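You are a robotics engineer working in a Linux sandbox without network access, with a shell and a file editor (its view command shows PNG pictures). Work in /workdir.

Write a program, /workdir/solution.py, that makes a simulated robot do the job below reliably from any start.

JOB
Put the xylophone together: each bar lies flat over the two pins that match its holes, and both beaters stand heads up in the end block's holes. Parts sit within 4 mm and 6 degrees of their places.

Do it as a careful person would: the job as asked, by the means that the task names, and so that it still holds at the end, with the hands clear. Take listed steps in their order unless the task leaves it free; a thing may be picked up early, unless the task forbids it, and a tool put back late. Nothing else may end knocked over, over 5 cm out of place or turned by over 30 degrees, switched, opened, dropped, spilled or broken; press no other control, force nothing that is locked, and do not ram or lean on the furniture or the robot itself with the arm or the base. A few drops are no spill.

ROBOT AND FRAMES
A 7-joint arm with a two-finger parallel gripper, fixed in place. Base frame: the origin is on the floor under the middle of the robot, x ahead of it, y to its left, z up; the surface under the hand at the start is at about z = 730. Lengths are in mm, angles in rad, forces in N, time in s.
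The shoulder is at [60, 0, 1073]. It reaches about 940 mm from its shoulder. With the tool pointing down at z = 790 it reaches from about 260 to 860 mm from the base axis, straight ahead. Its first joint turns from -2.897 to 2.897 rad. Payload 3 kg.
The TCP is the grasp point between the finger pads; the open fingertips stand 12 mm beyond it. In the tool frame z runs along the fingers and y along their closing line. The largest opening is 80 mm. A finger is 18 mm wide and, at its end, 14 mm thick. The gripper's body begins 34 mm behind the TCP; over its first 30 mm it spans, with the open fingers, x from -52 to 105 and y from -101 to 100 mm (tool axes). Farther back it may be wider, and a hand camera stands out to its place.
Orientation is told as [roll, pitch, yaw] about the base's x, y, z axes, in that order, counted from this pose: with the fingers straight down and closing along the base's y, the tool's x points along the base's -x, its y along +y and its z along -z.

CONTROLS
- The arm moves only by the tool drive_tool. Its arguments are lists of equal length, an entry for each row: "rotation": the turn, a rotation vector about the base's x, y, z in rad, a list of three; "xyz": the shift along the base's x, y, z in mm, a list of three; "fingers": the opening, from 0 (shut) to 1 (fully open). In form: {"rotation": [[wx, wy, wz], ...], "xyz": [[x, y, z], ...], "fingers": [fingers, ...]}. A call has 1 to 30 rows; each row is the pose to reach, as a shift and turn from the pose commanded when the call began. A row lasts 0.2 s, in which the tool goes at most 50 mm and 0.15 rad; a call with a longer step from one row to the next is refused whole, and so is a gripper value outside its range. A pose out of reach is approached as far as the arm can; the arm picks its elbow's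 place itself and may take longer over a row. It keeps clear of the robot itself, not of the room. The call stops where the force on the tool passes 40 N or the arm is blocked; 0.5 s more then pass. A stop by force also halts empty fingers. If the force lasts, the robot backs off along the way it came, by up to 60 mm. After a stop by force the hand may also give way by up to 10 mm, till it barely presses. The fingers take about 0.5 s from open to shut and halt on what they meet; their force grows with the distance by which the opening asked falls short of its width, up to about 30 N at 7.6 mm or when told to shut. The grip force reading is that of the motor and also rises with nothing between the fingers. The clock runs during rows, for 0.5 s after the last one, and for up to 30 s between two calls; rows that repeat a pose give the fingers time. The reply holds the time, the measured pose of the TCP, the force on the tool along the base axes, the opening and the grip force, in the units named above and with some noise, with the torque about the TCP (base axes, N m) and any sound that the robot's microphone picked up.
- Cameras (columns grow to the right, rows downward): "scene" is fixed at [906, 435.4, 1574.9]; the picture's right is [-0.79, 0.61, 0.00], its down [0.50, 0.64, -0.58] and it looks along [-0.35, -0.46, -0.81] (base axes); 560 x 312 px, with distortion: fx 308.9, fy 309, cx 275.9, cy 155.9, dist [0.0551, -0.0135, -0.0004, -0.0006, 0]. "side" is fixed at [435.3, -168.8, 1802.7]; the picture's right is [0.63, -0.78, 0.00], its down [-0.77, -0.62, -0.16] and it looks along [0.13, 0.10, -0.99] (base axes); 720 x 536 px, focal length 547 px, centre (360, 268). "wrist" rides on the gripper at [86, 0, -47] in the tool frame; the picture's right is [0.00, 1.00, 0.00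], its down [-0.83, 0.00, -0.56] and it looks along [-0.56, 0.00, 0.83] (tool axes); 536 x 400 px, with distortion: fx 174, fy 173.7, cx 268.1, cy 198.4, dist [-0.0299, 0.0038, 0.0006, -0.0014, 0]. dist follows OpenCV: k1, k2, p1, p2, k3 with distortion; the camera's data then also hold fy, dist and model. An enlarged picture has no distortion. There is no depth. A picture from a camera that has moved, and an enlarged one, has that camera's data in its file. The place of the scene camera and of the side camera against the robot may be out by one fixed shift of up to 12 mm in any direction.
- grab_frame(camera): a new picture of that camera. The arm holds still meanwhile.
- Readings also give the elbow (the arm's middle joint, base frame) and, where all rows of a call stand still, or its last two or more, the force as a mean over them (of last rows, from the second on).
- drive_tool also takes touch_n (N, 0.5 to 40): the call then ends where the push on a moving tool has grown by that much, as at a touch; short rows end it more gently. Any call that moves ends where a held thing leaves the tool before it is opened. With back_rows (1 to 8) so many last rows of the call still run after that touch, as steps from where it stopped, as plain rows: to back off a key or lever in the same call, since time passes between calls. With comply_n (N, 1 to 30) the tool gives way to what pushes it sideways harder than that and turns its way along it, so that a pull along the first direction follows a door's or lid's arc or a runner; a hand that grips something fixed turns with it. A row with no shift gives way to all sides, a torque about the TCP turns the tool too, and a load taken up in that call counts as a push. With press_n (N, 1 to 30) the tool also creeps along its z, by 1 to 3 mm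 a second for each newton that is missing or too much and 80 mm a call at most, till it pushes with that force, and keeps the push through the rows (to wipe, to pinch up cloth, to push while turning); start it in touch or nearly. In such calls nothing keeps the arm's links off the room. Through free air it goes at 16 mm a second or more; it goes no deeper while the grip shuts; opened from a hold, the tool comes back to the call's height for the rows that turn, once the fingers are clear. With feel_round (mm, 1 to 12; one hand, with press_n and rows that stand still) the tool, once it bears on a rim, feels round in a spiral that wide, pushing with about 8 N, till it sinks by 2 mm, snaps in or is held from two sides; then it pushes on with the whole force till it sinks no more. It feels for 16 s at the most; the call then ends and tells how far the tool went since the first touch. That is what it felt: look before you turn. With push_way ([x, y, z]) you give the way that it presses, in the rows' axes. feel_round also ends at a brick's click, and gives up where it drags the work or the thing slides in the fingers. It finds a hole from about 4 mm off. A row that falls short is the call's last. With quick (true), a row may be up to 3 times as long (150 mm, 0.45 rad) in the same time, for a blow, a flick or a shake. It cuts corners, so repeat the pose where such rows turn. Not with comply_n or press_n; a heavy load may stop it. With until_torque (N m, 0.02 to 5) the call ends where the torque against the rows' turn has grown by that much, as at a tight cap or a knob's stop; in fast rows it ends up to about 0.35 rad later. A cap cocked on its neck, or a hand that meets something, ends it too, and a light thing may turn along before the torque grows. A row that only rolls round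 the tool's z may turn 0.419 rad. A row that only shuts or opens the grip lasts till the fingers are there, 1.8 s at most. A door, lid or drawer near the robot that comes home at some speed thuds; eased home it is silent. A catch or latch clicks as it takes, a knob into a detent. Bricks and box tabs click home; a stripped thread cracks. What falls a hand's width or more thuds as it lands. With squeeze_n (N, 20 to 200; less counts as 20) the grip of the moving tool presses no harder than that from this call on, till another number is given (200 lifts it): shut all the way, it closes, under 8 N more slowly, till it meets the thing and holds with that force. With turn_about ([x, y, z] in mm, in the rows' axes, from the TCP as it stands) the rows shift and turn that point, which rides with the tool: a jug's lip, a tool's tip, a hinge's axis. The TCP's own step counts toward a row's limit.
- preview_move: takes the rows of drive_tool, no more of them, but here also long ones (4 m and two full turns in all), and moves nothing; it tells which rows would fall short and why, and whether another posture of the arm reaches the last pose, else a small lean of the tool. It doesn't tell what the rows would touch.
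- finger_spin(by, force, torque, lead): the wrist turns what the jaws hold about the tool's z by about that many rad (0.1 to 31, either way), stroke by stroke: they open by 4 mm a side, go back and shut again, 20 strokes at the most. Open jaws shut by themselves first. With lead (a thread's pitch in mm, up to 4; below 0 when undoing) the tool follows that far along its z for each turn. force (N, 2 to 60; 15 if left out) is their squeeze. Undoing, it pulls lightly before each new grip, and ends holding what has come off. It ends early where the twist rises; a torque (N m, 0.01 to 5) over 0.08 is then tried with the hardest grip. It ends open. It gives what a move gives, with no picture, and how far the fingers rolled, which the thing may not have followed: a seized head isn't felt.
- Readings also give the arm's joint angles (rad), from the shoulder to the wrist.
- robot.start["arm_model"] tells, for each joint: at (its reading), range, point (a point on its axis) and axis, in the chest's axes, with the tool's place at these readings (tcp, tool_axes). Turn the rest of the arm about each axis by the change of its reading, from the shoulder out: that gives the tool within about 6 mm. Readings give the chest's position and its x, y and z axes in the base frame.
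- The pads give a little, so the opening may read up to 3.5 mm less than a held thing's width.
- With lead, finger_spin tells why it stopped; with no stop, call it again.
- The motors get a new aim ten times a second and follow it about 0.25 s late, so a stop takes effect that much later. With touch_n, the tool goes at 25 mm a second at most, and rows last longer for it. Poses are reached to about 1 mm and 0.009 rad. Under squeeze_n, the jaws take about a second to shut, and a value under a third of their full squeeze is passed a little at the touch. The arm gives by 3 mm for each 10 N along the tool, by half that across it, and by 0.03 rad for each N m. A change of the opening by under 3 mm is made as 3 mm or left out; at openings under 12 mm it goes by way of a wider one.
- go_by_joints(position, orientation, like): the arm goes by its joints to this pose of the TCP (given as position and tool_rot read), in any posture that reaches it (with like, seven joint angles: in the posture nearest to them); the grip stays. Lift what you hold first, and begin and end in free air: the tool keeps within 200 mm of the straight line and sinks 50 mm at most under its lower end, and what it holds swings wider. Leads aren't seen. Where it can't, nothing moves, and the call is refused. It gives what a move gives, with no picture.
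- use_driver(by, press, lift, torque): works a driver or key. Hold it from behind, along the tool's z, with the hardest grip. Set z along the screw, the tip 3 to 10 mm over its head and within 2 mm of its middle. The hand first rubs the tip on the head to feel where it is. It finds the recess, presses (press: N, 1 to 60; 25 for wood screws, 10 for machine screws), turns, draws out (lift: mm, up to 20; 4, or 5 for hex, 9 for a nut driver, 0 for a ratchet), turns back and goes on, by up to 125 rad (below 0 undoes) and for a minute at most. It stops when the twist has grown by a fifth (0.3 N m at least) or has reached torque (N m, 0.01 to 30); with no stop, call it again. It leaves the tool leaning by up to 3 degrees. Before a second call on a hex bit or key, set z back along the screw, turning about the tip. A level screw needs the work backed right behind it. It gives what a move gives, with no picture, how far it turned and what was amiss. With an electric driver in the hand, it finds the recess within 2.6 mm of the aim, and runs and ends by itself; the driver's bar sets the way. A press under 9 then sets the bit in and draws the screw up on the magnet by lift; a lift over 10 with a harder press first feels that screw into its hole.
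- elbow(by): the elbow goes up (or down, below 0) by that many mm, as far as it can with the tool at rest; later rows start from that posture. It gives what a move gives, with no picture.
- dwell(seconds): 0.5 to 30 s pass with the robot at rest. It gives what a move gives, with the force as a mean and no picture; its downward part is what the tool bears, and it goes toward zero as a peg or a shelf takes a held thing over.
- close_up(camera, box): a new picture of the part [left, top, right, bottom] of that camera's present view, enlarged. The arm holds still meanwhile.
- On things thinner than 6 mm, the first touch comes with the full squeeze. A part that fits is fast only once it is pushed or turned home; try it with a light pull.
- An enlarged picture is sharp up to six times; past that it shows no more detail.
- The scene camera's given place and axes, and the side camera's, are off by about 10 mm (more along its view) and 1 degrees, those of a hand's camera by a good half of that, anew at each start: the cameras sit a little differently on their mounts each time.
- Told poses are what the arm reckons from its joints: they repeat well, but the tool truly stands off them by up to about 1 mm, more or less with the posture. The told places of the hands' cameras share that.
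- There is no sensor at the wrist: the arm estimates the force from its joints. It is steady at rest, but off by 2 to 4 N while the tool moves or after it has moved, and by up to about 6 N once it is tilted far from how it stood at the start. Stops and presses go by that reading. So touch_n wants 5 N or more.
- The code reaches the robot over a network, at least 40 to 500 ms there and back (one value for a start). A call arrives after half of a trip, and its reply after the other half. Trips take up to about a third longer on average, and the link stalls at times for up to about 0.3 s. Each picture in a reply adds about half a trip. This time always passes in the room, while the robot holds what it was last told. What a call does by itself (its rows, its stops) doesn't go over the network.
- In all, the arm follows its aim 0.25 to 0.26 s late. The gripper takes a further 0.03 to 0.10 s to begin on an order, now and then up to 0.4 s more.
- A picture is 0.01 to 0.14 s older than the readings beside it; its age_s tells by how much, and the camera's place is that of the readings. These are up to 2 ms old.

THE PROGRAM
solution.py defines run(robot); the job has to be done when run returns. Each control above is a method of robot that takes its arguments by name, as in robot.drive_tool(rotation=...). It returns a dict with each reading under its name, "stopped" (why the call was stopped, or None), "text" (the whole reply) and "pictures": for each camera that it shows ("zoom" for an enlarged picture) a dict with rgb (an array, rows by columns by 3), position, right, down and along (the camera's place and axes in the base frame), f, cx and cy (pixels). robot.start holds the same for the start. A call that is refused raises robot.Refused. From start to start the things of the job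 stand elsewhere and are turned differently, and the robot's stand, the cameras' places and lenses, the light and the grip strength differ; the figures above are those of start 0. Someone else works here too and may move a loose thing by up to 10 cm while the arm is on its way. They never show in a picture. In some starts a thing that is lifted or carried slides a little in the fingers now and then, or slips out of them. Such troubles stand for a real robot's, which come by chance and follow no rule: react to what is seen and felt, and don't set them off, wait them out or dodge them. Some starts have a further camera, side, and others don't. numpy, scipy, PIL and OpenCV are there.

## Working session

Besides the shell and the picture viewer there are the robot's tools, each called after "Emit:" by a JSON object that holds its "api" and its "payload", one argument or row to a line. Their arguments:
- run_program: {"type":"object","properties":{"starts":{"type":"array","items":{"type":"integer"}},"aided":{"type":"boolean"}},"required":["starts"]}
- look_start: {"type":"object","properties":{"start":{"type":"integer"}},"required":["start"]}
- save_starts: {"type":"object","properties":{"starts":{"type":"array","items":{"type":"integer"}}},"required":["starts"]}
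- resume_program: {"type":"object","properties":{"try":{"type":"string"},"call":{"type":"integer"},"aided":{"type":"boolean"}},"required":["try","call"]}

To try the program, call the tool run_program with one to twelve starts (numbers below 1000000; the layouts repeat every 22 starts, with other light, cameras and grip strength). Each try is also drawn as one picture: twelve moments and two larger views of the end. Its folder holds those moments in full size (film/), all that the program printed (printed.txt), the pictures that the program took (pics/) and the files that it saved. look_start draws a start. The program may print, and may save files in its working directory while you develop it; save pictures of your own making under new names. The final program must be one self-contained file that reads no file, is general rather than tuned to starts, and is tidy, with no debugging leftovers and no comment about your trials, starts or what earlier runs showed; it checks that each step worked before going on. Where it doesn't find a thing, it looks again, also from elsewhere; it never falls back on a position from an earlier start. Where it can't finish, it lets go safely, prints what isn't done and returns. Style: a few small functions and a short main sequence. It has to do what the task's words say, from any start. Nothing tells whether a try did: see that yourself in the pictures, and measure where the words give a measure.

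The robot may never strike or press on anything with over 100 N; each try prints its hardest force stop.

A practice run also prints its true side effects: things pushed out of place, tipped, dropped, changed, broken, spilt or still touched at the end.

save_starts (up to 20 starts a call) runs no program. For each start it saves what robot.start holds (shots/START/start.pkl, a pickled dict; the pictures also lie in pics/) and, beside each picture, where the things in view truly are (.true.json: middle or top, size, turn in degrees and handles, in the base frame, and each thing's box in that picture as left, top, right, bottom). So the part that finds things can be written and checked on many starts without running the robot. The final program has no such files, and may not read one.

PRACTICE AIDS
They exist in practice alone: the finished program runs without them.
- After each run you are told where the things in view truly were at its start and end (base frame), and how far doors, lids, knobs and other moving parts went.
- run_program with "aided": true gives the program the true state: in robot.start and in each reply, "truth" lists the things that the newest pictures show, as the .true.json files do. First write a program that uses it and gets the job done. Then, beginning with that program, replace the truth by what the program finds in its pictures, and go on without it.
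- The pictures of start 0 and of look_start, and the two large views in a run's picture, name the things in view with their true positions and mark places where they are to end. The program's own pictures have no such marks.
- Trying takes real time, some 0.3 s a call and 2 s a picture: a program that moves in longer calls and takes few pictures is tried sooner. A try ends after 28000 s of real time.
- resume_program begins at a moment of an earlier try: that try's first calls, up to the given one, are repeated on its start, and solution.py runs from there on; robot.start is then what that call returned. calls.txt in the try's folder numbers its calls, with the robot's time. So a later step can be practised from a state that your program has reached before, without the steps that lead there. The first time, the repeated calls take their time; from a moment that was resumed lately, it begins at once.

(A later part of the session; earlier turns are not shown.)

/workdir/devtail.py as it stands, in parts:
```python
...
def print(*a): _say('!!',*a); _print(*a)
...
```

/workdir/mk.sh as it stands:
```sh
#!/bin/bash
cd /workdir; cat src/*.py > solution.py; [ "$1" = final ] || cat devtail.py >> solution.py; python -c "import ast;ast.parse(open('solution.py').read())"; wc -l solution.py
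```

Emit:
{"api": "run_program", "payload": {
  "starts": [4007,4000,4002,4009],
  "aided": true
}}

```text
start 4007: the program ran to its end; ended at 1354 s after 477 calls; force stops 0; side effects: none; picture: runs/039_start4007/film.png
truly, at the start (base frame, mm): red xylophone bar middle [597.0, 265.0, 755.0], turned -90.0 degrees; orange xylophone bar middle [662.0, -325.0, 755.0], turned -90.0 degrees; yellow xylophone bar middle [727.0, 265.0, 755.0], turned -90.0 degrees; green xylophone bar middle [532.0, -325.0, 755.0], turned -90.0 degrees; teal xylophone bar middle [727.0, -325.0, 755.0], turned -90.0 degrees; blue xylophone bar middle [532.0, 265.0, 755.0], turned -90.0 degrees; purple xylophone bar middle [597.0, -325.0, 755.0], turned -90.0 degrees; pink xylophone bar middle [662.0, 265.0, 755.0], turned -90.0 degrees; xylophone beater middle [793.0, 255.0, 762.0], turned 0.0 degrees; xylophone beater middle [793.0, -315.0, 762.0], turned 180.0 degrees; xylophone frame middle [677.0, -30.0, 774.0], turned -90.0 degrees; plywood board middle [657.0, -30.0, 746.0], turned -90.0 degrees
truly, at the end (base frame, mm): red xylophone bar middle [678.0, 108.0, 788.0], turned 0.0 degrees; orange xylophone bar middle [677.0, 70.0, 788.0], turned 0.0 degrees; yellow xylophone bar middle [677.0, 33.0, 788.0], turned 180.0 degrees; green xylophone bar middle [677.0, -3.0, 788.0], turned 0.0 degrees; teal xylophone bar middle [677.0, -40.0, 788.0], turned -1.0 degrees; blue xylophone bar middle [677.0, -78.0, 788.0], turned 180.0 degrees; purple xylophone bar middle [677.0, -115.0, 788.0], turned 0.0 degrees; pink xylophone bar middle [677.0, -151.0, 788.0], turned -179.0 degrees; xylophone beater middle [705.0, -188.0, 830.0], turned -113.0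 degrees; xylophone beater middle [649.0, -187.0, 830.0], turned 34.0 degrees; xylophone frame middle [677.0, -30.0, 774.0], turned -90.0 degrees; plywood board middle [657.0, -30.0, 746.0], turned -90.0 degrees; red t-shirt middle [969.0, -317.0, 761.0], its own corners (two of the hem, then the upper outer ends) [[946.0, -346.0, 731.0], [954.0, -282.0, 731.0], [945.0, -230.0, 731.0], [1007.0, -356.0, 731.0]], the middle of its top edge [981.0, -295.0, 788.0], 20% lying open
truly, parts that move: top right linen drawer slides from 0 (shut) to 304 (open) mm: 0 at the start, 0 to 0 on the way, 0 at the end
red bar: INJECTED drop at [649. 163. 833.]
purple bar: INJECTED drop at [ 666. -145.  833.]
yellow bar: INJECTED drop at [691.  99. 833.]
yellow bar: it is held askew
teal bar: INJECTED drop at [ 706. -204.  833.]
blue bar: INJECTED drop at [678. -78. 833.]
blue bar: it is not in its seat
blue bar: it is held askew
orange bar: INJECTED drop at [ 667. -214.  834.]
beater: INJECTED drop at [793. 270. 814.]
beater: INJECTED drop at [ 794. -330.  793.]
the xylophone is together

start 4000: the program ran to its end; ended at 695 s after 298 calls; force stops 0; side effects: none; picture: runs/039_start4000/film.png
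truly, at the start (base frame, mm): red xylophone bar middle [597.0, 315.0, 755.0], turned -90.0 degrees; orange xylophone bar middle [662.0, -275.0, 755.0], turned -90.0 degrees; yellow xylophone bar middle [727.0, 315.0, 755.0], turned -90.0 degrees; green xylophone bar middle [532.0, -275.0, 755.0], turned -90.0 degrees; teal xylophone bar middle [727.0, -275.0, 755.0], turned -90.0 degrees; blue xylophone bar middle [532.0, 315.0, 755.0], turned -90.0 degrees; purple xylophone bar middle [597.0, -275.0, 755.0], turned -90.0 degrees; pink xylophone bar middle [662.0, 315.0, 755.0], turned -90.0 degrees; xylophone beater middle [793.0, 305.0, 762.0], turned 0.0 degrees; xylophone beater middle [793.0, -265.0, 762.0], turned 180.0 degrees; xylophone frame middle [677.0, 20.0, 774.0], turned -90.0 degrees; plywood board middle [657.0, 20.0, 746.0], turned -90.0 degrees
truly, at the end (base frame, mm): red xylophone bar middle [675.0, 157.0, 788.0], turned -180.0 degrees; orange xylophone bar middle [675.0, 119.0, 788.0], turned 1.0 degrees; yellow xylophone bar middle [676.0, 83.0, 788.0], turned -179.0 degrees; green xylophone bar middle [675.0, 45.0, 788.0], turned 1.0 degrees; teal xylophone bar middle [676.0, 9.0, 788.0], turned 0.0 degrees; blue xylophone bar middle [676.0, -28.0, 788.0], turned -179.0 degrees; purple xylophone bar middle [676.0, -65.0, 788.0], turned 0.0 degrees; pink xylophone bar middle [677.0, -102.0, 788.0], turned -179.0 degrees; xylophone beater middle [651.0, -138.0, 830.0], turned -57.0 degrees; xylophone beater middle [705.0, -137.0, 830.0], turned 34.0 degrees; xylophone frame middle [676.0, 20.0, 774.0], turned -89.0 degrees; plywood board middle [657.0, 20.0, 746.0], turned -90.0 degrees; red t-shirt middle [969.0, -267.0, 761.0],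 its own corners (two of the hem, then the upper outer ends) [[946.0, -296.0, 731.0], [954.0, -233.0, 731.0], [945.0, -180.0, 731.0], [1007.0, -306.0, 731.0]], the middle of its top edge [981.0, -246.0, 788.0], 20% lying open; folded blue t-shirt middle [963.0, -514.0, 761.0], turned -89.0 degrees; folded yellow t-shirt middle [965.0, -519.0, 740.0], turned -91.0 degrees
truly, parts that move: top right linen drawer slides from 0 (shut) to 304 (open) mm: 0 at the start, 0 to 0 on the way, 0 at the end
orange bar: INJECTED drop at [ 663. -247.  832.]
pink bar: INJECTED drop at [662. 315. 785.]
beater: INJECTED drop at [ 678. -241.  835.]
beater: INJECTED drop at [712. 110. 833.]
the xylophone is together

start 4002: the program ran to its end; ended at 1336 s after 482 calls; force stops 0; side effects: none; picture: runs/039_start4002/film.png
truly, at the start (base frame, mm): red xylophone bar middle [597.0, 265.0, 755.0], turned -90.0 degrees; orange xylophone bar middle [662.0, -325.0, 755.0], turned -90.0 degrees; yellow xylophone bar middle [727.0, 265.0, 755.0], turned -90.0 degrees; green xylophone bar middle [532.0, -325.0, 755.0], turned -90.0 degrees; teal xylophone bar middle [727.0, -325.0, 755.0], turned -90.0 degrees; blue xylophone bar middle [532.0, 265.0, 755.0], turned -90.0 degrees; purple xylophone bar middle [597.0, -325.0, 755.0], turned -90.0 degrees; pink xylophone bar middle [662.0, 265.0, 755.0], turned -90.0 degrees; xylophone beater middle [793.0, 255.0, 762.0], turned 0.0 degrees; xylophone beater middle [793.0, -315.0, 762.0], turned 180.0 degrees
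truly, at the end (base frame, mm): red xylophone bar middle [678.0, 107.0, 788.0], turned -180.0 degrees; orange xylophone bar middle [677.0, 71.0, 788.0], turned -180.0 degrees; yellow xylophone bar middle [677.0, 33.0, 788.0], turned -180.0 degrees; green xylophone bar middle [677.0, -5.0, 788.0], turned 0.0 degrees; teal xylophone bar middle [677.0, -41.0, 788.0], turned 0.0 degrees; blue xylophone bar middle [676.0, -78.0, 788.0], turned 180.0 degrees; purple xylophone bar middle [677.0, -115.0, 788.0], turned -1.0 degrees; pink xylophone bar middle [677.0, -151.0, 788.0], turned -179.0 degrees; xylophone beater middle [705.0, -187.0, 830.0], turned -106.0 degrees; xylophone beater middle [649.0, -185.0, 830.0], turned 81.0 degrees; xylophone frame middle [677.0, -30.0, 774.0], turned -90.0 degrees; plywood board middle [657.0, -30.0, 746.0], turned -90.0 degrees; red t-shirt middle [969.0, -317.0, 761.0], its own corners (two of the hem, then the upper outer ends) [[946.0, -346.0, 731.0], [954.0, -282.0, 731.0], [945.0, -230.0, 731.0], [1007.0, -356.0, 731.0]], the middle of its top edge [981.0, -295.0, 788.0], 20% lying open
truly, parts that move: top right linen drawer slides from 0 (shut) to 304 (open) mm: 0 at the start, 0 to 0 on the way, 0 at the end
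purple bar: INJECTED drop at [ 676. -116.  832.]
purple bar: it is not in its seat
teal bar: INJECTED drop at [ 720. -285.  832.]
green bar: INJECTED drop at [636. -96. 832.]
green bar: it is held askew
orange bar: INJECTED drop at [676.  71. 832.]
orange bar: it is not in its seat
orange bar: it is held askew
beater: INJECTED drop at [ 676. -290.  835.]
beater: it does not go into the hole
the xylophone is together

start 4009: the program ran to its end; ended at 870 s after 354 calls; force stops 0; side effects: none; picture: runs/039_start4009/film.png
truly, at the start (base frame, mm): red xylophone bar middle [597.0, 165.0, 755.0], turned -90.0 degrees; orange xylophone bar middle [662.0, -425.0, 755.0], turned -90.0 degrees; yellow xylophone bar middle [727.0, 165.0, 755.0], turned -90.0 degrees; green xylophone bar middle [532.0, -425.0, 755.0], turned -90.0 degrees; teal xylophone bar middle [727.0, -425.0, 755.0], turned -90.0 degrees; blue xylophone bar middle [532.0, 165.0, 755.0], turned -90.0 degrees; purple xylophone bar middle [597.0, -425.0, 755.0], turned -90.0 degrees; pink xylophone bar middle [662.0, 165.0, 755.0], turned -90.0 degrees; xylophone beater middle [793.0, 155.0, 762.0], turned 0.0 degrees; xylophone beater middle [793.0, -415.0, 762.0], turned 180.0 degrees; xylophone frame middle [677.0, -130.0, 774.0], turned -90.0 degrees; plywood board middle [657.0, -130.0, 746.0], turned -90.0 degrees
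truly, at the end (base frame, mm): red xylophone bar middle [678.0, 7.0, 788.0], turned -180.0 degrees; orange xylophone bar middle [678.0, -30.0, 788.0], turned 0.0 degrees; yellow xylophone bar middle [678.0, -67.0, 788.0], turned 180.0 degrees; green xylophone bar middle [678.0, -104.0, 788.0], turned 0.0 degrees; teal xylophone bar middle [678.0, -141.0, 788.0], turned 0.0 degrees; blue xylophone bar middle [678.0, -177.0, 788.0], turned -180.0 degrees; purple xylophone bar middle [678.0, -215.0, 788.0], turned 0.0 degrees; pink xylophone bar middle [679.0, -252.0, 788.0], turned 180.0 degrees; xylophone beater middle [706.0, -289.0, 830.0], turned -118.0 degrees; xylophone beater middle [652.0, -290.0, 830.0], turned 16.0 degrees; xylophone frame middle [678.0, -130.0, 774.0], turned -90.0 degrees; plywood board middle [658.0, -130.0, 746.0], turned -90.0 degrees; red t-shirt middle [969.0, -417.0, 761.0], its own corners (two of the hem, then the upper outer ends) [[946.0, -446.0, 731.0], [954.0, -383.0, 731.0], [945.0, -330.0, 731.0], [1007.0, -456.0, 731.0]], the middle of its top edge [981.0, -396.0, 788.0], 20% lying open
truly, parts that move: top right linen drawer slides from 0 (shut) to 304 (open) mm: 0 at the start, 0 to 0 on the way, 0 at the end
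blue bar: INJECTED drop at [614. -31. 833.]
blue bar: it is held askew
blue bar: it is held askew
orange bar: INJECTED drop at [ 662. -427.  815.]
beater: INJECTED drop at [ 677. -390.  834.]
the xylophone is together
```

```bash
cd /workdir && ./mk.sh final && awk 'length>106' solution.py | wc -l && (python -m pyflakes solution.py 2>&1 | head) ; python - <<'E'
import ast,re,collections
s=open('/workdir/solution.py').read(); t=ast.parse(s)
names=collections.Counter(re.findall(r'[A-Za-z_]\w*',s))
defs=set()
for n in ast.walk(t):
    if isinstance(n,(ast.FunctionDef,ast.ClassDef)): defs.add(n.name)
    elif isinstance(n,ast.Name) and isinstance(n.ctx,ast.Store): defs.add(n.id)
    elif isinstance(n,ast.Attribute) and isinstance(n.ctx,ast.Store): defs.add(n.attr)
    elif isinstance(n,ast.alias): defs.add(n.asname or n.name)
print('once:',[d for d in defs if names[d]<2])
print('longest fn:',sorted(((n.end_lineno-n.lineno+1,n.name) for n in ast.walk(t) if isinstance(n,ast.FunctionDef)),reverse=True)[:6])
E
grep -n -i -E 'open\(|pickle|truth|debug|trial|start [0-9]|todo|INJECT|import os|sys\.' solution.py; grep -n 'print(' solution.py; grep -n '#' solution.py | cut -c1-150
```

```text
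1446 solution.py
0
python3.13: No module named pyflakes
once: ['run']
longest fn: [(28, 'solve_mount'), (28, 'match'), (25, 'stand_beater'), (24, 'search'), (22, 'seat_bar'), (21, 'put_back')]
1377:            print(f"{part.name}: {trouble}")
1393:            print(f"frame: {trouble}")
1444:        print(trouble)
1446:    print("not done: " + ", ".join(undone) if undone else "the xylophone is together")
21:FINGERTIP, PAD_MIDDLE = 12.0, 3.0   # how far they stand beyond the TCP
34:# ---------------------------------------------------------------- geometry
91:# ---------------------------------------------------------------- the parts' shapes
92:# An outline has a row for each sample: its place, the edge's direction, the way out of
93:# the shape, and what the inside looks like.
175:# A model tells its boxes, its outline, the tone that sets it off, and the score from which a fit
176:# is `sure`; for the search, the height of its face, the grain in mm, the turns to try and the ways
177:# it `rests`. `where` is its pose as last seen. A part also has its `seat` on the frame, the `slack`
178:# allowed there, and its freedom when loose, gripped and seated: how far each way to move (shifts
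179:# along x, y, z, then turns about them) is left to the pictures. Seated, it `leans` about its `pivot`.
180:# It is best taken at x = `grip`, and holds the fingers apart by something between its `widths`.
181:# At first it lies on its `supports`: the rails of a rack, or a cradle.
187:    SLOTS = -121.4 + 37.0 * np.arange(8)            # the pairs of pins along y
188:    SPANS = 60.2 + 4.44 * np.arange(8)              # from pin to pin in each pair
193:    likely = 0.56                                   # enough where other views bear it out
207:        self.fitted = set()                         # the parts that are on it
289:    LEANING = 3.3                                   # the most that its middle may stand off the hole's
323:# colour, length, hue, its range, the least saturation
342:# ---------------------------------------------------------------- seeing
456:    play = 0.7 if len(views) == 1 else 1.0          # between views, the arm's own error comes on top
591:# ---------------------------------------------------------------- moving
661:            # The reckoned aim is drawn toward the measured pose, so that it cannot drift.
743:# ---------------------------------------------------------------- the workplace
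746:# Views for the calibration: how far along the frame, the hand's yaw and lean, the camera's distance.
750:# Views for the survey: places round the frame, and the hand's yaw.
753:# The board round the frame. What stands in the room beyond it is not known, so the hand keeps near it.
766:        self.homes = {}                             # where the parts lay before they were taken
767:        self.held, self.hold = None, None           # the part in the hand, and its pose there
768:        self.taken, self.misses = [], []            # the parts as grasped; grasps that failed since
769:        self.strays = set()                         # the parts that have had a mishap
770:        self.done = set()                           # the parts that were seen in their seats
831:    # The frame
891:    # The parts
1027:# ---------------------------------------------------------------- picking up
1033:# The grasps to choose from: ways round, shifts from the grip point, the hand's pitches and rolls,
1034:# how deep the fingertips bite and the room between them. First come those that fit a part for
1035:# its seat, then any that will get it back on a rack.
1151:    # The fingers square the part up. A bar's x is counted away from the camera.
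1199:# ---------------------------------------------------------------- putting in
1291:    # It is carried low and level toward the end block, and raised upright only there.
1296:    # From a little aside and behind, the camera sees the hole between the palm and the pads.
1324:    # A failed grasp may have nudged the frame, which is then measured anew from above.
1339:# ---------------------------------------------------------------- the job
```

```bash
cd /workdir && cp solution.py bak/final_040.py && md5sum solution.py && python -c "
import numpy as np
r=np.random.default_rng(2027); s=[int(22*r.integers(500,45000)+k) for k in range(22)]; print(s[::2]); print(s[1::2])"
```

```text
cb10e0484e0085e812e75a41c368eeb6  solution.py
[629904, 156378, 289898, 478572, 909862, 679898, 648770, 132608, 505818, 118950, 729628]
[18833, 388765, 91789, 498439, 450327, 701613, 302535, 619227, 560137, 98975, 19755]
```

Emit:
{"api": "run_program", "payload": {
  "starts": [629904,156378,289898,478572,909862,679898,648770,132608,505818,118950,729628]
}}

```text
start 629904: the program ran to its end; ended at 461 s after 225 calls; force stops 0; side effects: none; picture: runs/040_start629904/film.png
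truly, at the start (base frame, mm): red xylophone bar middle [597.0, 215.0, 755.0], turned -90.0 degrees; orange xylophone bar middle [662.0, -375.0, 755.0], turned -90.0 degrees; yellow xylophone bar middle [727.0, 215.0, 755.0], turned -90.0 degrees; green xylophone bar middle [532.0, -375.0, 755.0], turned -90.0 degrees; teal xylophone bar middle [727.0, -375.0, 755.0], turned -90.0 degrees; blue xylophone bar middle [532.0, 215.0, 755.0], turned -90.0 degrees; purple xylophone bar middle [597.0, -375.0, 755.0], turned -90.0 degrees; pink xylophone bar middle [662.0, 215.0, 755.0], turned -90.0 degrees; xylophone beater middle [793.0, 205.0, 762.0], turned 0.0 degrees; xylophone beater middle [793.0, -365.0, 762.0], turned 180.0 degrees; xylophone frame middle [677.0, -80.0, 774.0], turned -90.0 degrees; plywood board middle [657.0, -80.0, 746.0], turned -90.0 degrees
truly, at the end (base frame, mm): red xylophone bar middle [677.0, 57.0, 788.0], turned 180.0 degrees; orange xylophone bar middle [676.0, 20.0, 788.0], turned 0.0 degrees; yellow xylophone bar middle [677.0, -17.0, 788.0], turned -180.0 degrees; green xylophone bar middle [677.0, -53.0, 788.0], turned 0.0 degrees; teal xylophone bar middle [677.0, -90.0, 788.0], turned 0.0 degrees; blue xylophone bar middle [677.0, -128.0, 788.0], turned 180.0 degrees; purple xylophone bar middle [677.0, -164.0, 788.0], turned 0.0 degrees; pink xylophone bar middle [677.0, -201.0, 788.0], turned -180.0 degrees; xylophone beater middle [705.0, -237.0, 830.0], turned -111.0 degrees; xylophone beater middle [649.0, -237.0, 830.0], turned 27.0 degrees; xylophone frame middle [677.0, -80.0, 774.0], turned -90.0 degrees; plywood board middle [657.0, -80.0, 746.0], turned -90.0 degrees
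truly, parts that move: top right linen drawer slides from 0 (shut) to 304 (open) mm: 0 at the start, 0 to 0 on the way, 0 at the end
the xylophone is together

start 156378: the program ran to its end; ended at 426 s after 205 calls; force stops 0; side effects: none; picture: runs/040_start156378/film.png
truly, at the start (base frame, mm): red xylophone bar middle [597.0, 315.0, 755.0], turned -90.0 degrees; orange xylophone bar middle [662.0, -275.0, 755.0], turned -90.0 degrees; yellow xylophone bar middle [727.0, 315.0, 755.0], turned -90.0 degrees; green xylophone bar middle [532.0, -275.0, 755.0], turned -90.0 degrees; teal xylophone bar middle [727.0, -275.0, 755.0], turned -90.0 degrees; blue xylophone bar middle [532.0, 315.0, 755.0], turned -90.0 degrees; purple xylophone bar middle [597.0, -275.0, 755.0], turned -90.0 degrees; pink xylophone bar middle [662.0, 315.0, 755.0], turned -90.0 degrees; xylophone beater middle [793.0, 305.0, 762.0], turned 0.0 degrees; xylophone beater middle [793.0, -265.0, 762.0], turned 180.0 degrees
truly, at the end (base frame, mm): red xylophone bar middle [677.0, 157.0, 788.0], turned 180.0 degrees; orange xylophone bar middle [677.0, 120.0, 788.0], turned 0.0 degrees; yellow xylophone bar middle [677.0, 83.0, 788.0], turned 180.0 degrees; green xylophone bar middle [677.0, 46.0, 788.0], turned 0.0 degrees; teal xylophone bar middle [677.0, 10.0, 788.0], turned 0.0 degrees; blue xylophone bar middle [677.0, -28.0, 788.0], turned -180.0 degrees; purple xylophone bar middle [677.0, -65.0, 788.0], turned 0.0 degrees; pink xylophone bar middle [677.0, -102.0, 788.0], turned -180.0 degrees; xylophone beater middle [651.0, -139.0, 830.0], turned -104.0 degrees; xylophone beater middle [707.0, -137.0, 830.0], turned 42.0 degrees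; xylophone frame middle [677.0, 20.0, 774.0], turned -90.0 degrees; plywood board middle [657.0, 20.0, 746.0], turned -90.0 degrees; red t-shirt middle [969.0, -267.0, 761.0], its own corners (two of the hem, then the upper outer ends) [[946.0, -296.0, 731.0], [954.0, -233.0, 731.0], [945.0, -180.0, 731.0], [1007.0, -306.0, 731.0]], the middle of its top edge [981.0, -246.0, 788.0], 20% lying open; folded blue t-shirt middle [945.0, -505.0, 761.0], turned -92.0 degrees; folded yellow t-shirt middle [947.0, -512.0, 740.0], turned -93.0 degrees
truly, parts that move: top right linen drawer slides from 0 (shut) to 304 (open) mm: 0 at the start, 0 to 0 on the way, 0 at the end
the xylophone is together

start 289898: the program ran to its end; ended at 473 s after 243 calls; force stops 0; side effects: none; picture: runs/040_start289898/film.png
truly, at the start (base frame, mm): red xylophone bar middle [597.0, 215.0, 755.0], turned -90.0 degrees; orange xylophone bar middle [662.0, -375.0, 755.0], turned -90.0 degrees; yellow xylophone bar middle [727.0, 215.0, 755.0], turned -90.0 degrees; green xylophone bar middle [532.0, -375.0, 755.0], turned -90.0 degrees; teal xylophone bar middle [727.0, -375.0, 755.0], turned -90.0 degrees; blue xylophone bar middle [532.0, 215.0, 755.0], turned -90.0 degrees; purple xylophone bar middle [597.0, -375.0, 755.0], turned -90.0 degrees; pink xylophone bar middle [662.0, 215.0, 755.0], turned -90.0 degrees; xylophone beater middle [793.0, 205.0, 762.0], turned 0.0 degrees; xylophone beater middle [793.0, -365.0, 762.0], turned 180.0 degrees; xylophone frame middle [677.0, -80.0, 774.0], turned -90.0 degrees; plywood board middle [657.0, -80.0, 746.0], turned -90.0 degrees
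truly, at the end (base frame, mm): red xylophone bar middle [677.0, 57.0, 788.0], turned -180.0 degrees; orange xylophone bar middle [677.0, 20.0, 788.0], turned 0.0 degrees; yellow xylophone bar middle [678.0, -17.0, 788.0], turned -180.0 degrees; green xylophone bar middle [678.0, -53.0, 788.0], turned 0.0 degrees; teal xylophone bar middle [677.0, -91.0, 788.0], turned 0.0 degrees; blue xylophone bar middle [677.0, -127.0, 788.0], turned -180.0 degrees; purple xylophone bar middle [677.0, -164.0, 788.0], turned 0.0 degrees; pink xylophone bar middle [677.0, -201.0, 788.0], turned 180.0 degrees; xylophone beater middle [705.0, -237.0, 830.0], turned -101.0 degrees; xylophone beater middle [650.0, -239.0, 830.0], turned 30.0 degrees; xylophone frame middle [677.0, -80.0, 774.0], turned -90.0 degrees; plywood board middle [657.0, -80.0, 746.0], turned -90.0 degrees; red t-shirt middle [969.0, -367.0, 761.0], its own corners (two of the hem, then the upper outer ends) [[946.0, -396.0, 731.0], [954.0, -332.0, 731.0], [945.0, -280.0, 731.0], [1007.0, -406.0, 731.0]], the middle of its top edge [981.0, -345.0, 788.0], 20% lying open
truly, parts that move: top right linen drawer slides from 0 (shut) to 304 (open) mm: 0 at the start, 0 to 0 on the way, 0 at the end
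the xylophone is together

start 478572: the program ran to its end; ended at 410 s after 202 calls; force stops 0; side effects: none; picture: runs/040_start478572/film.png
truly, at the start (base frame, mm): red xylophone bar middle [270.0, 645.0, 755.0], turned -45.0 degrees; orange xylophone bar middle [733.0, 274.0, 755.0], turned -45.0 degrees; yellow xylophone bar middle [362.0, 737.0, 755.0], turned -45.0 degrees; green xylophone bar middle [641.0, 182.0, 755.0], turned -45.0 degrees; teal xylophone bar middle [779.0, 320.0, 755.0], turned -45.0 degrees; blue xylophone bar middle [224.0, 599.0, 755.0], turned -45.0 degrees; purple xylophone bar middle [687.0, 228.0, 755.0], turned -45.0 degrees; pink xylophone bar middle [316.0, 691.0, 755.0], turned -45.0 degrees; xylophone beater middle [415.0, 776.0, 762.0], turned 45.0 degrees; xylophone beater middle [818.0, 374.0, 762.0], turned -135.0 degrees
truly, at the end (base frame, mm): red xylophone bar middle [438.0, 590.0, 788.0], turned -135.0 degrees; orange xylophone bar middle [464.0, 564.0, 788.0], turned 45.0 degrees; yellow xylophone bar middle [490.0, 537.0, 788.0], turned -135.0 degrees; green xylophone bar middle [516.0, 512.0, 788.0], turned 45.0 degrees; teal xylophone bar middle [542.0, 486.0, 788.0], turned 45.0 degrees; blue xylophone bar middle [568.0, 459.0, 788.0], turned -135.0 degrees; purple xylophone bar middle [594.0, 433.0, 788.0], turned 45.0 degrees; pink xylophone bar middle [621.0, 408.0, 788.0], turned -135.0 degrees; xylophone beater middle [624.0, 364.0, 830.0], turned -50.0 degrees; xylophone beater middle [665.0, 401.0, 830.0], turned 69.0 degrees; xylophone frame middle [535.0, 493.0, 774.0], turned -45.0 degrees; plywood board middle [521.0, 479.0, 746.0], turned -45.0 degrees
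truly, parts that move: top right linen drawer slides from 0 (shut) to 304 (open) mm: 0 at the start, 0 to 0 on the way, 0 at the end
the xylophone is together

start 909862: the program ran to its end; ended at 550 s after 224 calls; force stops 0; side effects: none; picture: runs/040_start909862/film.png
truly, at the start (base frame, mm): red xylophone bar middle [597.0, 165.0, 755.0], turned -90.0 degrees; orange xylophone bar middle [662.0, -425.0, 755.0], turned -90.0 degrees; yellow xylophone bar middle [727.0, 165.0, 755.0], turned -90.0 degrees; green xylophone bar middle [532.0, -425.0, 755.0], turned -90.0 degrees; teal xylophone bar middle [727.0, -425.0, 755.0], turned -90.0 degrees; blue xylophone bar middle [532.0, 165.0, 755.0], turned -90.0 degrees; purple xylophone bar middle [597.0, -425.0, 755.0], turned -90.0 degrees; pink xylophone bar middle [662.0, 165.0, 755.0], turned -90.0 degrees; xylophone beater middle [793.0, 155.0, 762.0], turned 0.0 degrees; xylophone beater middle [793.0, -415.0, 762.0], turned 180.0 degrees; xylophone frame middle [677.0, -130.0, 774.0], turned -90.0 degrees; plywood board middle [657.0, -130.0, 746.0], turned -90.0 degrees
truly, at the end (base frame, mm): red xylophone bar middle [678.0, 7.0, 788.0], turned 180.0 degrees; orange xylophone bar middle [677.0, -31.0, 788.0], turned 0.0 degrees; yellow xylophone bar middle [677.0, -67.0, 788.0], turned -180.0 degrees; green xylophone bar middle [677.0, -103.0, 788.0], turned 0.0 degrees; teal xylophone bar middle [677.0, -141.0, 788.0], turned 0.0 degrees; blue xylophone bar middle [677.0, -178.0, 788.0], turned -180.0 degrees; purple xylophone bar middle [677.0, -215.0, 788.0], turned 0.0 degrees; pink xylophone bar middle [677.0, -252.0, 788.0], turned -180.0 degrees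; xylophone beater middle [703.0, -290.0, 830.0], turned -110.0 degrees; xylophone beater middle [647.0, -285.0, 830.0], turned 19.0 degrees; xylophone frame middle [677.0, -130.0, 774.0], turned -90.0 degrees; plywood board middle [657.0, -130.0, 746.0], turned -90.0 degrees
truly, parts that move: top right linen drawer slides from 0 (shut) to 304 (open) mm: 0 at the start, 0 to 0 on the way, 0 at the end
beater: the fingers do not get hold of it
the xylophone is together

start 679898: the program ran to its end; ended at 521 s after 226 calls; force stops 0; side effects: none; picture: runs/040_start679898/film.png
truly, at the start (base frame, mm): red xylophone bar middle [597.0, 315.0, 755.0], turned -90.0 degrees; orange xylophone bar middle [662.0, -275.0, 755.0], turned -90.0 degrees; yellow xylophone bar middle [727.0, 315.0, 755.0], turned -90.0 degrees; green xylophone bar middle [532.0, -275.0, 755.0], turned -90.0 degrees; teal xylophone bar middle [727.0, -275.0, 755.0], turned -90.0 degrees; blue xylophone bar middle [532.0, 315.0, 755.0], turned -90.0 degrees; purple xylophone bar middle [597.0, -275.0, 755.0], turned -90.0 degrees; pink xylophone bar middle [662.0, 315.0, 755.0], turned -90.0 degrees; xylophone beater middle [793.0, 305.0, 762.0], turned 0.0 degrees; xylophone beater middle [793.0, -265.0, 762.0], turned 180.0 degrees
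truly, at the end (base frame, mm): red xylophone bar middle [678.0, 157.0, 788.0], turned 180.0 degrees; orange xylophone bar middle [677.0, 120.0, 788.0], turned 0.0 degrees; yellow xylophone bar middle [677.0, 83.0, 788.0], turned -180.0 degrees; green xylophone bar middle [677.0, 46.0, 788.0], turned 0.0 degrees; teal xylophone bar middle [677.0, 9.0, 788.0], turned 0.0 degrees; blue xylophone bar middle [676.0, -28.0, 788.0], turned -180.0 degrees; purple xylophone bar middle [677.0, -64.0, 788.0], turned 0.0 degrees; pink xylophone bar middle [677.0, -101.0, 788.0], turned -180.0 degrees; xylophone beater middle [649.0, -138.0, 830.0], turned -103.0 degrees; xylophone beater middle [704.0, -139.0, 830.0], turned 45.0 degrees; xylophone frame middle [677.0, 20.0, 774.0], turned -90.0 degrees; plywood board middle [657.0, 20.0, 746.0], turned -90.0 degrees
truly, parts that move: top right linen drawer slides from 0 (shut) to 304 (open) mm: 0 at the start, 0 to 0 on the way, 0 at the end
the xylophone is together

start 648770: the program ran to its end; ended at 406 s after 203 calls; force stops 0; side effects: none; picture: runs/040_start648770/film.png
truly, at the start (base frame, mm): red xylophone bar middle [597.0, 315.0, 755.0], turned -90.0 degrees; orange xylophone bar middle [662.0, -275.0, 755.0], turned -90.0 degrees; yellow xylophone bar middle [727.0, 315.0, 755.0], turned -90.0 degrees; green xylophone bar middle [532.0, -275.0, 755.0], turned -90.0 degrees; teal xylophone bar middle [727.0, -275.0, 755.0], turned -90.0 degrees; blue xylophone bar middle [532.0, 315.0, 755.0], turned -90.0 degrees; purple xylophone bar middle [597.0, -275.0, 755.0], turned -90.0 degrees; pink xylophone bar middle [662.0, 315.0, 755.0], turned -90.0 degrees; xylophone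 beater middle [793.0, 305.0, 762.0], turned 0.0 degrees; xylophone beater middle [793.0, -265.0, 762.0], turned 180.0 degrees
truly, at the end (base frame, mm): red xylophone bar middle [677.0, 157.0, 788.0], turned 180.0 degrees; orange xylophone bar middle [677.0, 121.0, 788.0], turned 1.0 degrees; yellow xylophone bar middle [678.0, 82.0, 788.0], turned -180.0 degrees; green xylophone bar middle [677.0, 47.0, 788.0], turned 0.0 degrees; teal xylophone bar middle [677.0, 9.0, 788.0], turned 0.0 degrees; blue xylophone bar middle [677.0, -28.0, 788.0], turned 180.0 degrees; purple xylophone bar middle [676.0, -65.0, 788.0], turned 0.0 degrees; pink xylophone bar middle [677.0, -102.0, 788.0], turned 180.0 degrees; xylophone beater middle [650.0, -135.0, 830.0], turned -106.0 degrees; xylophone beater middle [707.0, -138.0, 830.0], turned 42.0 degrees; xylophone frame middle [677.0, 20.0, 774.0], turned -90.0 degrees; plywood board middle [657.0, 20.0, 746.0], turned -90.0 degrees; red t-shirt middle [969.0, -267.0, 761.0], its own corners (two of the hem, then the upper outer ends) [[946.0, -296.0, 731.0], [954.0, -232.0, 731.0], [945.0, -180.0, 731.0], [1007.0, -306.0, 731.0]], the middle of its top edge [981.0, -245.0, 788.0], 20% lying open
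truly, parts that move: top right linen drawer slides from 0 (shut) to 304 (open) mm: 0 at the start, 0 to 0 on the way, 0 at the end
the xylophone is together

start 132608: the program ran to its end; ended at 439 s after 202 calls; force stops 0; side effects: none; picture: runs/040_start132608/film.png
truly, at the start (base frame, mm): red xylophone bar middle [547.0, 215.0, 755.0], turned -90.0 degrees; orange xylophone bar middle [612.0, -375.0, 755.0], turned -90.0 degrees; yellow xylophone bar middle [677.0, 215.0, 755.0], turned -90.0 degrees; green xylophone bar middle [482.0, -375.0, 755.0], turned -90.0 degrees; teal xylophone bar middle [677.0, -375.0, 755.0], turned -90.0 degrees; blue xylophone bar middle [482.0, 215.0, 755.0], turned -90.0 degrees; purple xylophone bar middle [547.0, -375.0, 755.0], turned -90.0 degrees; pink xylophone bar middle [612.0, 215.0, 755.0], turned -90.0 degrees; xylophone beater middle [743.0, 205.0, 762.0], turned 0.0 degrees; xylophone beater middle [743.0, -365.0, 762.0], turned 180.0 degrees
truly, at the end (base frame, mm): red xylophone bar middle [627.0, 57.0, 788.0], turned 180.0 degrees; orange xylophone bar middle [627.0, 21.0, 788.0], turned 0.0 degrees; yellow xylophone bar middle [628.0, -17.0, 788.0], turned 180.0 degrees; green xylophone bar middle [627.0, -53.0, 788.0], turned 0.0 degrees; teal xylophone bar middle [627.0, -90.0, 788.0], turned 0.0 degrees; blue xylophone bar middle [626.0, -127.0, 788.0], turned -180.0 degrees; purple xylophone bar middle [627.0, -165.0, 788.0], turned 0.0 degrees; pink xylophone bar middle [627.0, -202.0, 788.0], turned 180.0 degrees; xylophone beater middle [655.0, -237.0, 830.0], turned -111.0 degrees; xylophone beater middle [600.0, -237.0, 830.0], turned 42.0 degrees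; xylophone frame middle [627.0, -80.0, 774.0], turned -90.0 degrees; plywood board middle [607.0, -80.0, 746.0], turned -90.0 degrees
truly, parts that move: top right linen drawer slides from 0 (shut) to 304 (open) mm: 0 at the start, 0 to 0 on the way, 0 at the end
the xylophone is together

start 505818: the program ran to its end; ended at 438 s after 218 calls; force stops 0; side effects: none; picture: runs/040_start505818/film.png
truly, at the start (base frame, mm): red xylophone bar middle [597.0, 215.0, 755.0], turned -90.0 degrees; orange xylophone bar middle [662.0, -375.0, 755.0], turned -90.0 degrees; yellow xylophone bar middle [727.0, 215.0, 755.0], turned -90.0 degrees; green xylophone bar middle [532.0, -375.0, 755.0], turned -90.0 degrees; teal xylophone bar middle [727.0, -375.0, 755.0], turned -90.0 degrees; blue xylophone bar middle [532.0, 215.0, 755.0], turned -90.0 degrees; purple xylophone bar middle [597.0, -375.0, 755.0], turned -90.0 degrees; pink xylophone bar middle [662.0, 215.0, 755.0], turned -90.0 degrees; xylophone beater middle [793.0, 205.0, 762.0], turned 0.0 degrees; xylophone beater middle [793.0, -365.0, 762.0], turned 180.0 degrees
truly, at the end (base frame, mm): red xylophone bar middle [677.0, 57.0, 788.0], turned 180.0 degrees; orange xylophone bar middle [677.0, 21.0, 788.0], turned 0.0 degrees; yellow xylophone bar middle [677.0, -17.0, 788.0], turned 180.0 degrees; green xylophone bar middle [677.0, -53.0, 788.0], turned 0.0 degrees; teal xylophone bar middle [677.0, -90.0, 788.0], turned 0.0 degrees; blue xylophone bar middle [676.0, -128.0, 788.0], turned -180.0 degrees; purple xylophone bar middle [676.0, -164.0, 788.0], turned 0.0 degrees; pink xylophone bar middle [677.0, -201.0, 788.0], turned -180.0 degrees;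 xylophone beater middle [706.0, -238.0, 830.0], turned -112.0 degrees; xylophone beater middle [649.0, -237.0, 830.0], turned 29.0 degrees; xylophone frame middle [677.0, -80.0, 774.0], turned -90.0 degrees; plywood board middle [657.0, -80.0, 746.0], turned -90.0 degrees
truly, parts that move: top right linen drawer slides from 0 (shut) to 304 (open) mm: 0 at the start, 0 to 0 on the way, 0 at the end
the xylophone is together

start 118950: the program ran to its end; ended at 502 s after 226 calls; force stops 0; side effects: none; picture: runs/040_start118950/film.png
truly, at the start (base frame, mm): red xylophone bar middle [597.0, 315.0, 755.0], turned -90.0 degrees; orange xylophone bar middle [662.0, -275.0, 755.0], turned -90.0 degrees; yellow xylophone bar middle [727.0, 315.0, 755.0], turned -90.0 degrees; green xylophone bar middle [532.0, -275.0, 755.0], turned -90.0 degrees; teal xylophone bar middle [727.0, -275.0, 755.0], turned -90.0 degrees; blue xylophone bar middle [532.0, 315.0, 755.0], turned -90.0 degrees; purple xylophone bar middle [597.0, -275.0, 755.0], turned -90.0 degrees; pink xylophone bar middle [662.0, 315.0, 755.0], turned -90.0 degrees; xylophone beater middle [793.0, 305.0, 762.0], turned 0.0 degrees; xylophone beater middle [793.0, -265.0, 762.0], turned 180.0 degrees; xylophone frame middle [677.0, 20.0, 774.0], turned -90.0 degrees
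truly, at the end (base frame, mm): red xylophone bar middle [678.0, 157.0, 788.0], turned 180.0 degrees; orange xylophone bar middle [677.0, 120.0, 788.0], turned 0.0 degrees; yellow xylophone bar middle [677.0, 84.0, 788.0], turned -180.0 degrees; green xylophone bar middle [678.0, 46.0, 788.0], turned 0.0 degrees; teal xylophone bar middle [677.0, 9.0, 788.0], turned 0.0 degrees; blue xylophone bar middle [677.0, -28.0, 788.0], turned -180.0 degrees; purple xylophone bar middle [677.0, -65.0, 788.0], turned 0.0 degrees; pink xylophone bar middle [677.0, -102.0, 788.0], turned -180.0 degrees; xylophone beater middle [650.0, -135.0, 830.0], turned -107.0 degrees; xylophone beater middle [706.0, -137.0, 830.0], turned 46.0 degrees; xylophone frame middle [677.0, 20.0, 774.0], turned -90.0 degrees; plywood board middle [657.0, 20.0, 746.0], turned -90.0 degrees
truly, parts that move: top right linen drawer slides from 0 (shut) to 304 (open) mm: 0 at the start, 0 to 0 on the way, 0 at the end
the xylophone is together

start 729628: the program ran to its end; ended at 646 s after 251 calls; force stops 0; side effects: none; picture: runs/040_start729628/film.png
truly, at the start (base frame, mm): red xylophone bar middle [597.0, 265.0, 755.0], turned -90.0 degrees; orange xylophone bar middle [662.0, -325.0, 755.0], turned -90.0 degrees; yellow xylophone bar middle [727.0, 265.0, 755.0], turned -90.0 degrees; green xylophone bar middle [532.0, -325.0, 755.0], turned -90.0 degrees; teal xylophone bar middle [727.0, -325.0, 755.0], turned -90.0 degrees; blue xylophone bar middle [532.0, 265.0, 755.0], turned -90.0 degrees; purple xylophone bar middle [597.0, -325.0, 755.0], turned -90.0 degrees; pink xylophone bar middle [662.0, 265.0, 755.0], turned -90.0 degrees; xylophone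 beater middle [793.0, 255.0, 762.0], turned 0.0 degrees; xylophone beater middle [793.0, -315.0, 762.0], turned 180.0 degrees
truly, at the end (base frame, mm): red xylophone bar middle [677.0, 107.0, 788.0], turned 180.0 degrees; orange xylophone bar middle [677.0, 70.0, 788.0], turned 0.0 degrees; yellow xylophone bar middle [677.0, 33.0, 788.0], turned -180.0 degrees; green xylophone bar middle [677.0, -4.0, 788.0], turned 0.0 degrees; teal xylophone bar middle [676.0, -40.0, 788.0], turned 0.0 degrees; blue xylophone bar middle [677.0, -78.0, 788.0], turned 180.0 degrees; purple xylophone bar middle [677.0, -115.0, 788.0], turned 0.0 degrees; pink xylophone bar middle [677.0, -152.0, 788.0], turned -179.0 degrees; xylophone beater middle [702.0, -187.0, 830.0], turned -112.0 degrees; xylophone beater middle [649.0, -188.0, 830.0], turned 34.0 degrees; xylophone frame middle [677.0, -30.0, 774.0], turned -90.0 degrees; plywood board middle [657.0, -30.0, 746.0], turned -90.0 degrees
truly, parts that move: top right linen drawer slides from 0 (shut) to 304 (open) mm: 0 at the start, 0 to 0 on the way, 0 at the end
the xylophone is together
```

```bash
cd /workdir && ls runs/040_start909862 runs/040_start909862/film; ls runs/040_start909862/pics | tail -30 | tr '\n' ' '; sed -n 150,230p runs/040_start909862/calls.txt | cut -c1-230
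```

```text
runs/040_start909862:
calls.txt
film
film.png
pics
printed.txt
solution.py

runs/040_start909862/film:
00_0s.png
01_34s.png
02_61s.png
03_95s.png
04_114s.png
05_167s.png
06_205s.png
07_259s.png
08_303s.png
09_375s.png
10_442s.png
11_550s.png
237_zoom.json 237_zoom.png 239_zoom.json 239_zoom.png 240_zoom.json 240_zoom.png 249_zoom.json 249_zoom.png 252_zoom.json 252_zoom.png 253_zoom.json 253_zoom.png 254_zoom.json 254_zoom.png 255_zoom.json 255_zoom.png 256_zoom.json 256_zoom.png 257_zoom.json 257_zoom.png 258_zoom.json 258_zoom.png 259_zoom.json 259_zoom.png 260_zoom.json 260_zoom.png 261_zoom.json 261_zoom.png 262_zoom.json 262_zoom.png 150 374.8 s drive_tool
151 375.0 s close_up
152 376.8 s drive_tool
153 378.9 s drive_tool
154 380.5 s drive_tool
155 382.4 s drive_tool
156 385.8 s drive_tool
157 391.5 s drive_tool
158 392.9 s drive_tool
159 393.2 s close_up
160 393.6 s close_up
161 395.4 s drive_tool
162 395.6 s close_up
163 396.0 s close_up
164 397.9 s drive_tool
165 399.3 s drive_tool
166 404.1 s drive_tool
167 407.4 s drive_tool
168 408.9 s drive_tool
169 410.8 s drive_tool
170 414.6 s dwell
171 414.9 s close_up
172 420.1 s drive_tool
173 424.9 s drive_tool
174 427.4 s drive_tool
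175 427.7 s close_up
176 429.5 s drive_tool
177 431.6 s drive_tool
178 433.0 s drive_tool
179 434.9 s drive_tool
180 437.6 s dwell
181 442.2 s drive_tool
182 442.5 s close_up
183 454.6 s drive_tool
184 454.8 s close_up
185 463.8 s drive_tool
186 464.1 s close_up
187 473.6 s drive_tool
188 475.6 s drive_tool
189 475.9 s close_up
190 490.7 s drive_tool
191 492.0 s drive_tool
192 494.2 s drive_tool
193 495.8 s drive_tool
194 497.7 s drive_tool
195 499.8 s drive_tool
196 505.7 s drive_tool
197 510.4 s drive_tool
198 513.4 s drive_tool
199 513.6 s close_up
200 514.0 s close_up
201 515.8 s drive_tool
202 516.1 s close_up
203 516.5 s close_up
204 518.4 s drive_tool
205 519.8 s drive_tool
206 524.6 s drive_tool
207 527.8 s drive_tool
208 529.8 s drive_tool
209 531.5 s drive_tool
210 535.2 s dwell
211 535.5 s close_up
212 540.7 s drive_tool
213 545.1 s drive_tool
214 545.4 s close_up
215 545.8 s close_up
216 546.2 s close_up
217 546.7 s close_up
218 547.2 s close_up
219 547.6 s close_up
220 548.0 s close_up
221 548.5 s close_up
222 548.9 s close_up
223 549.4 s close_up
224 550.0 s close_up
```

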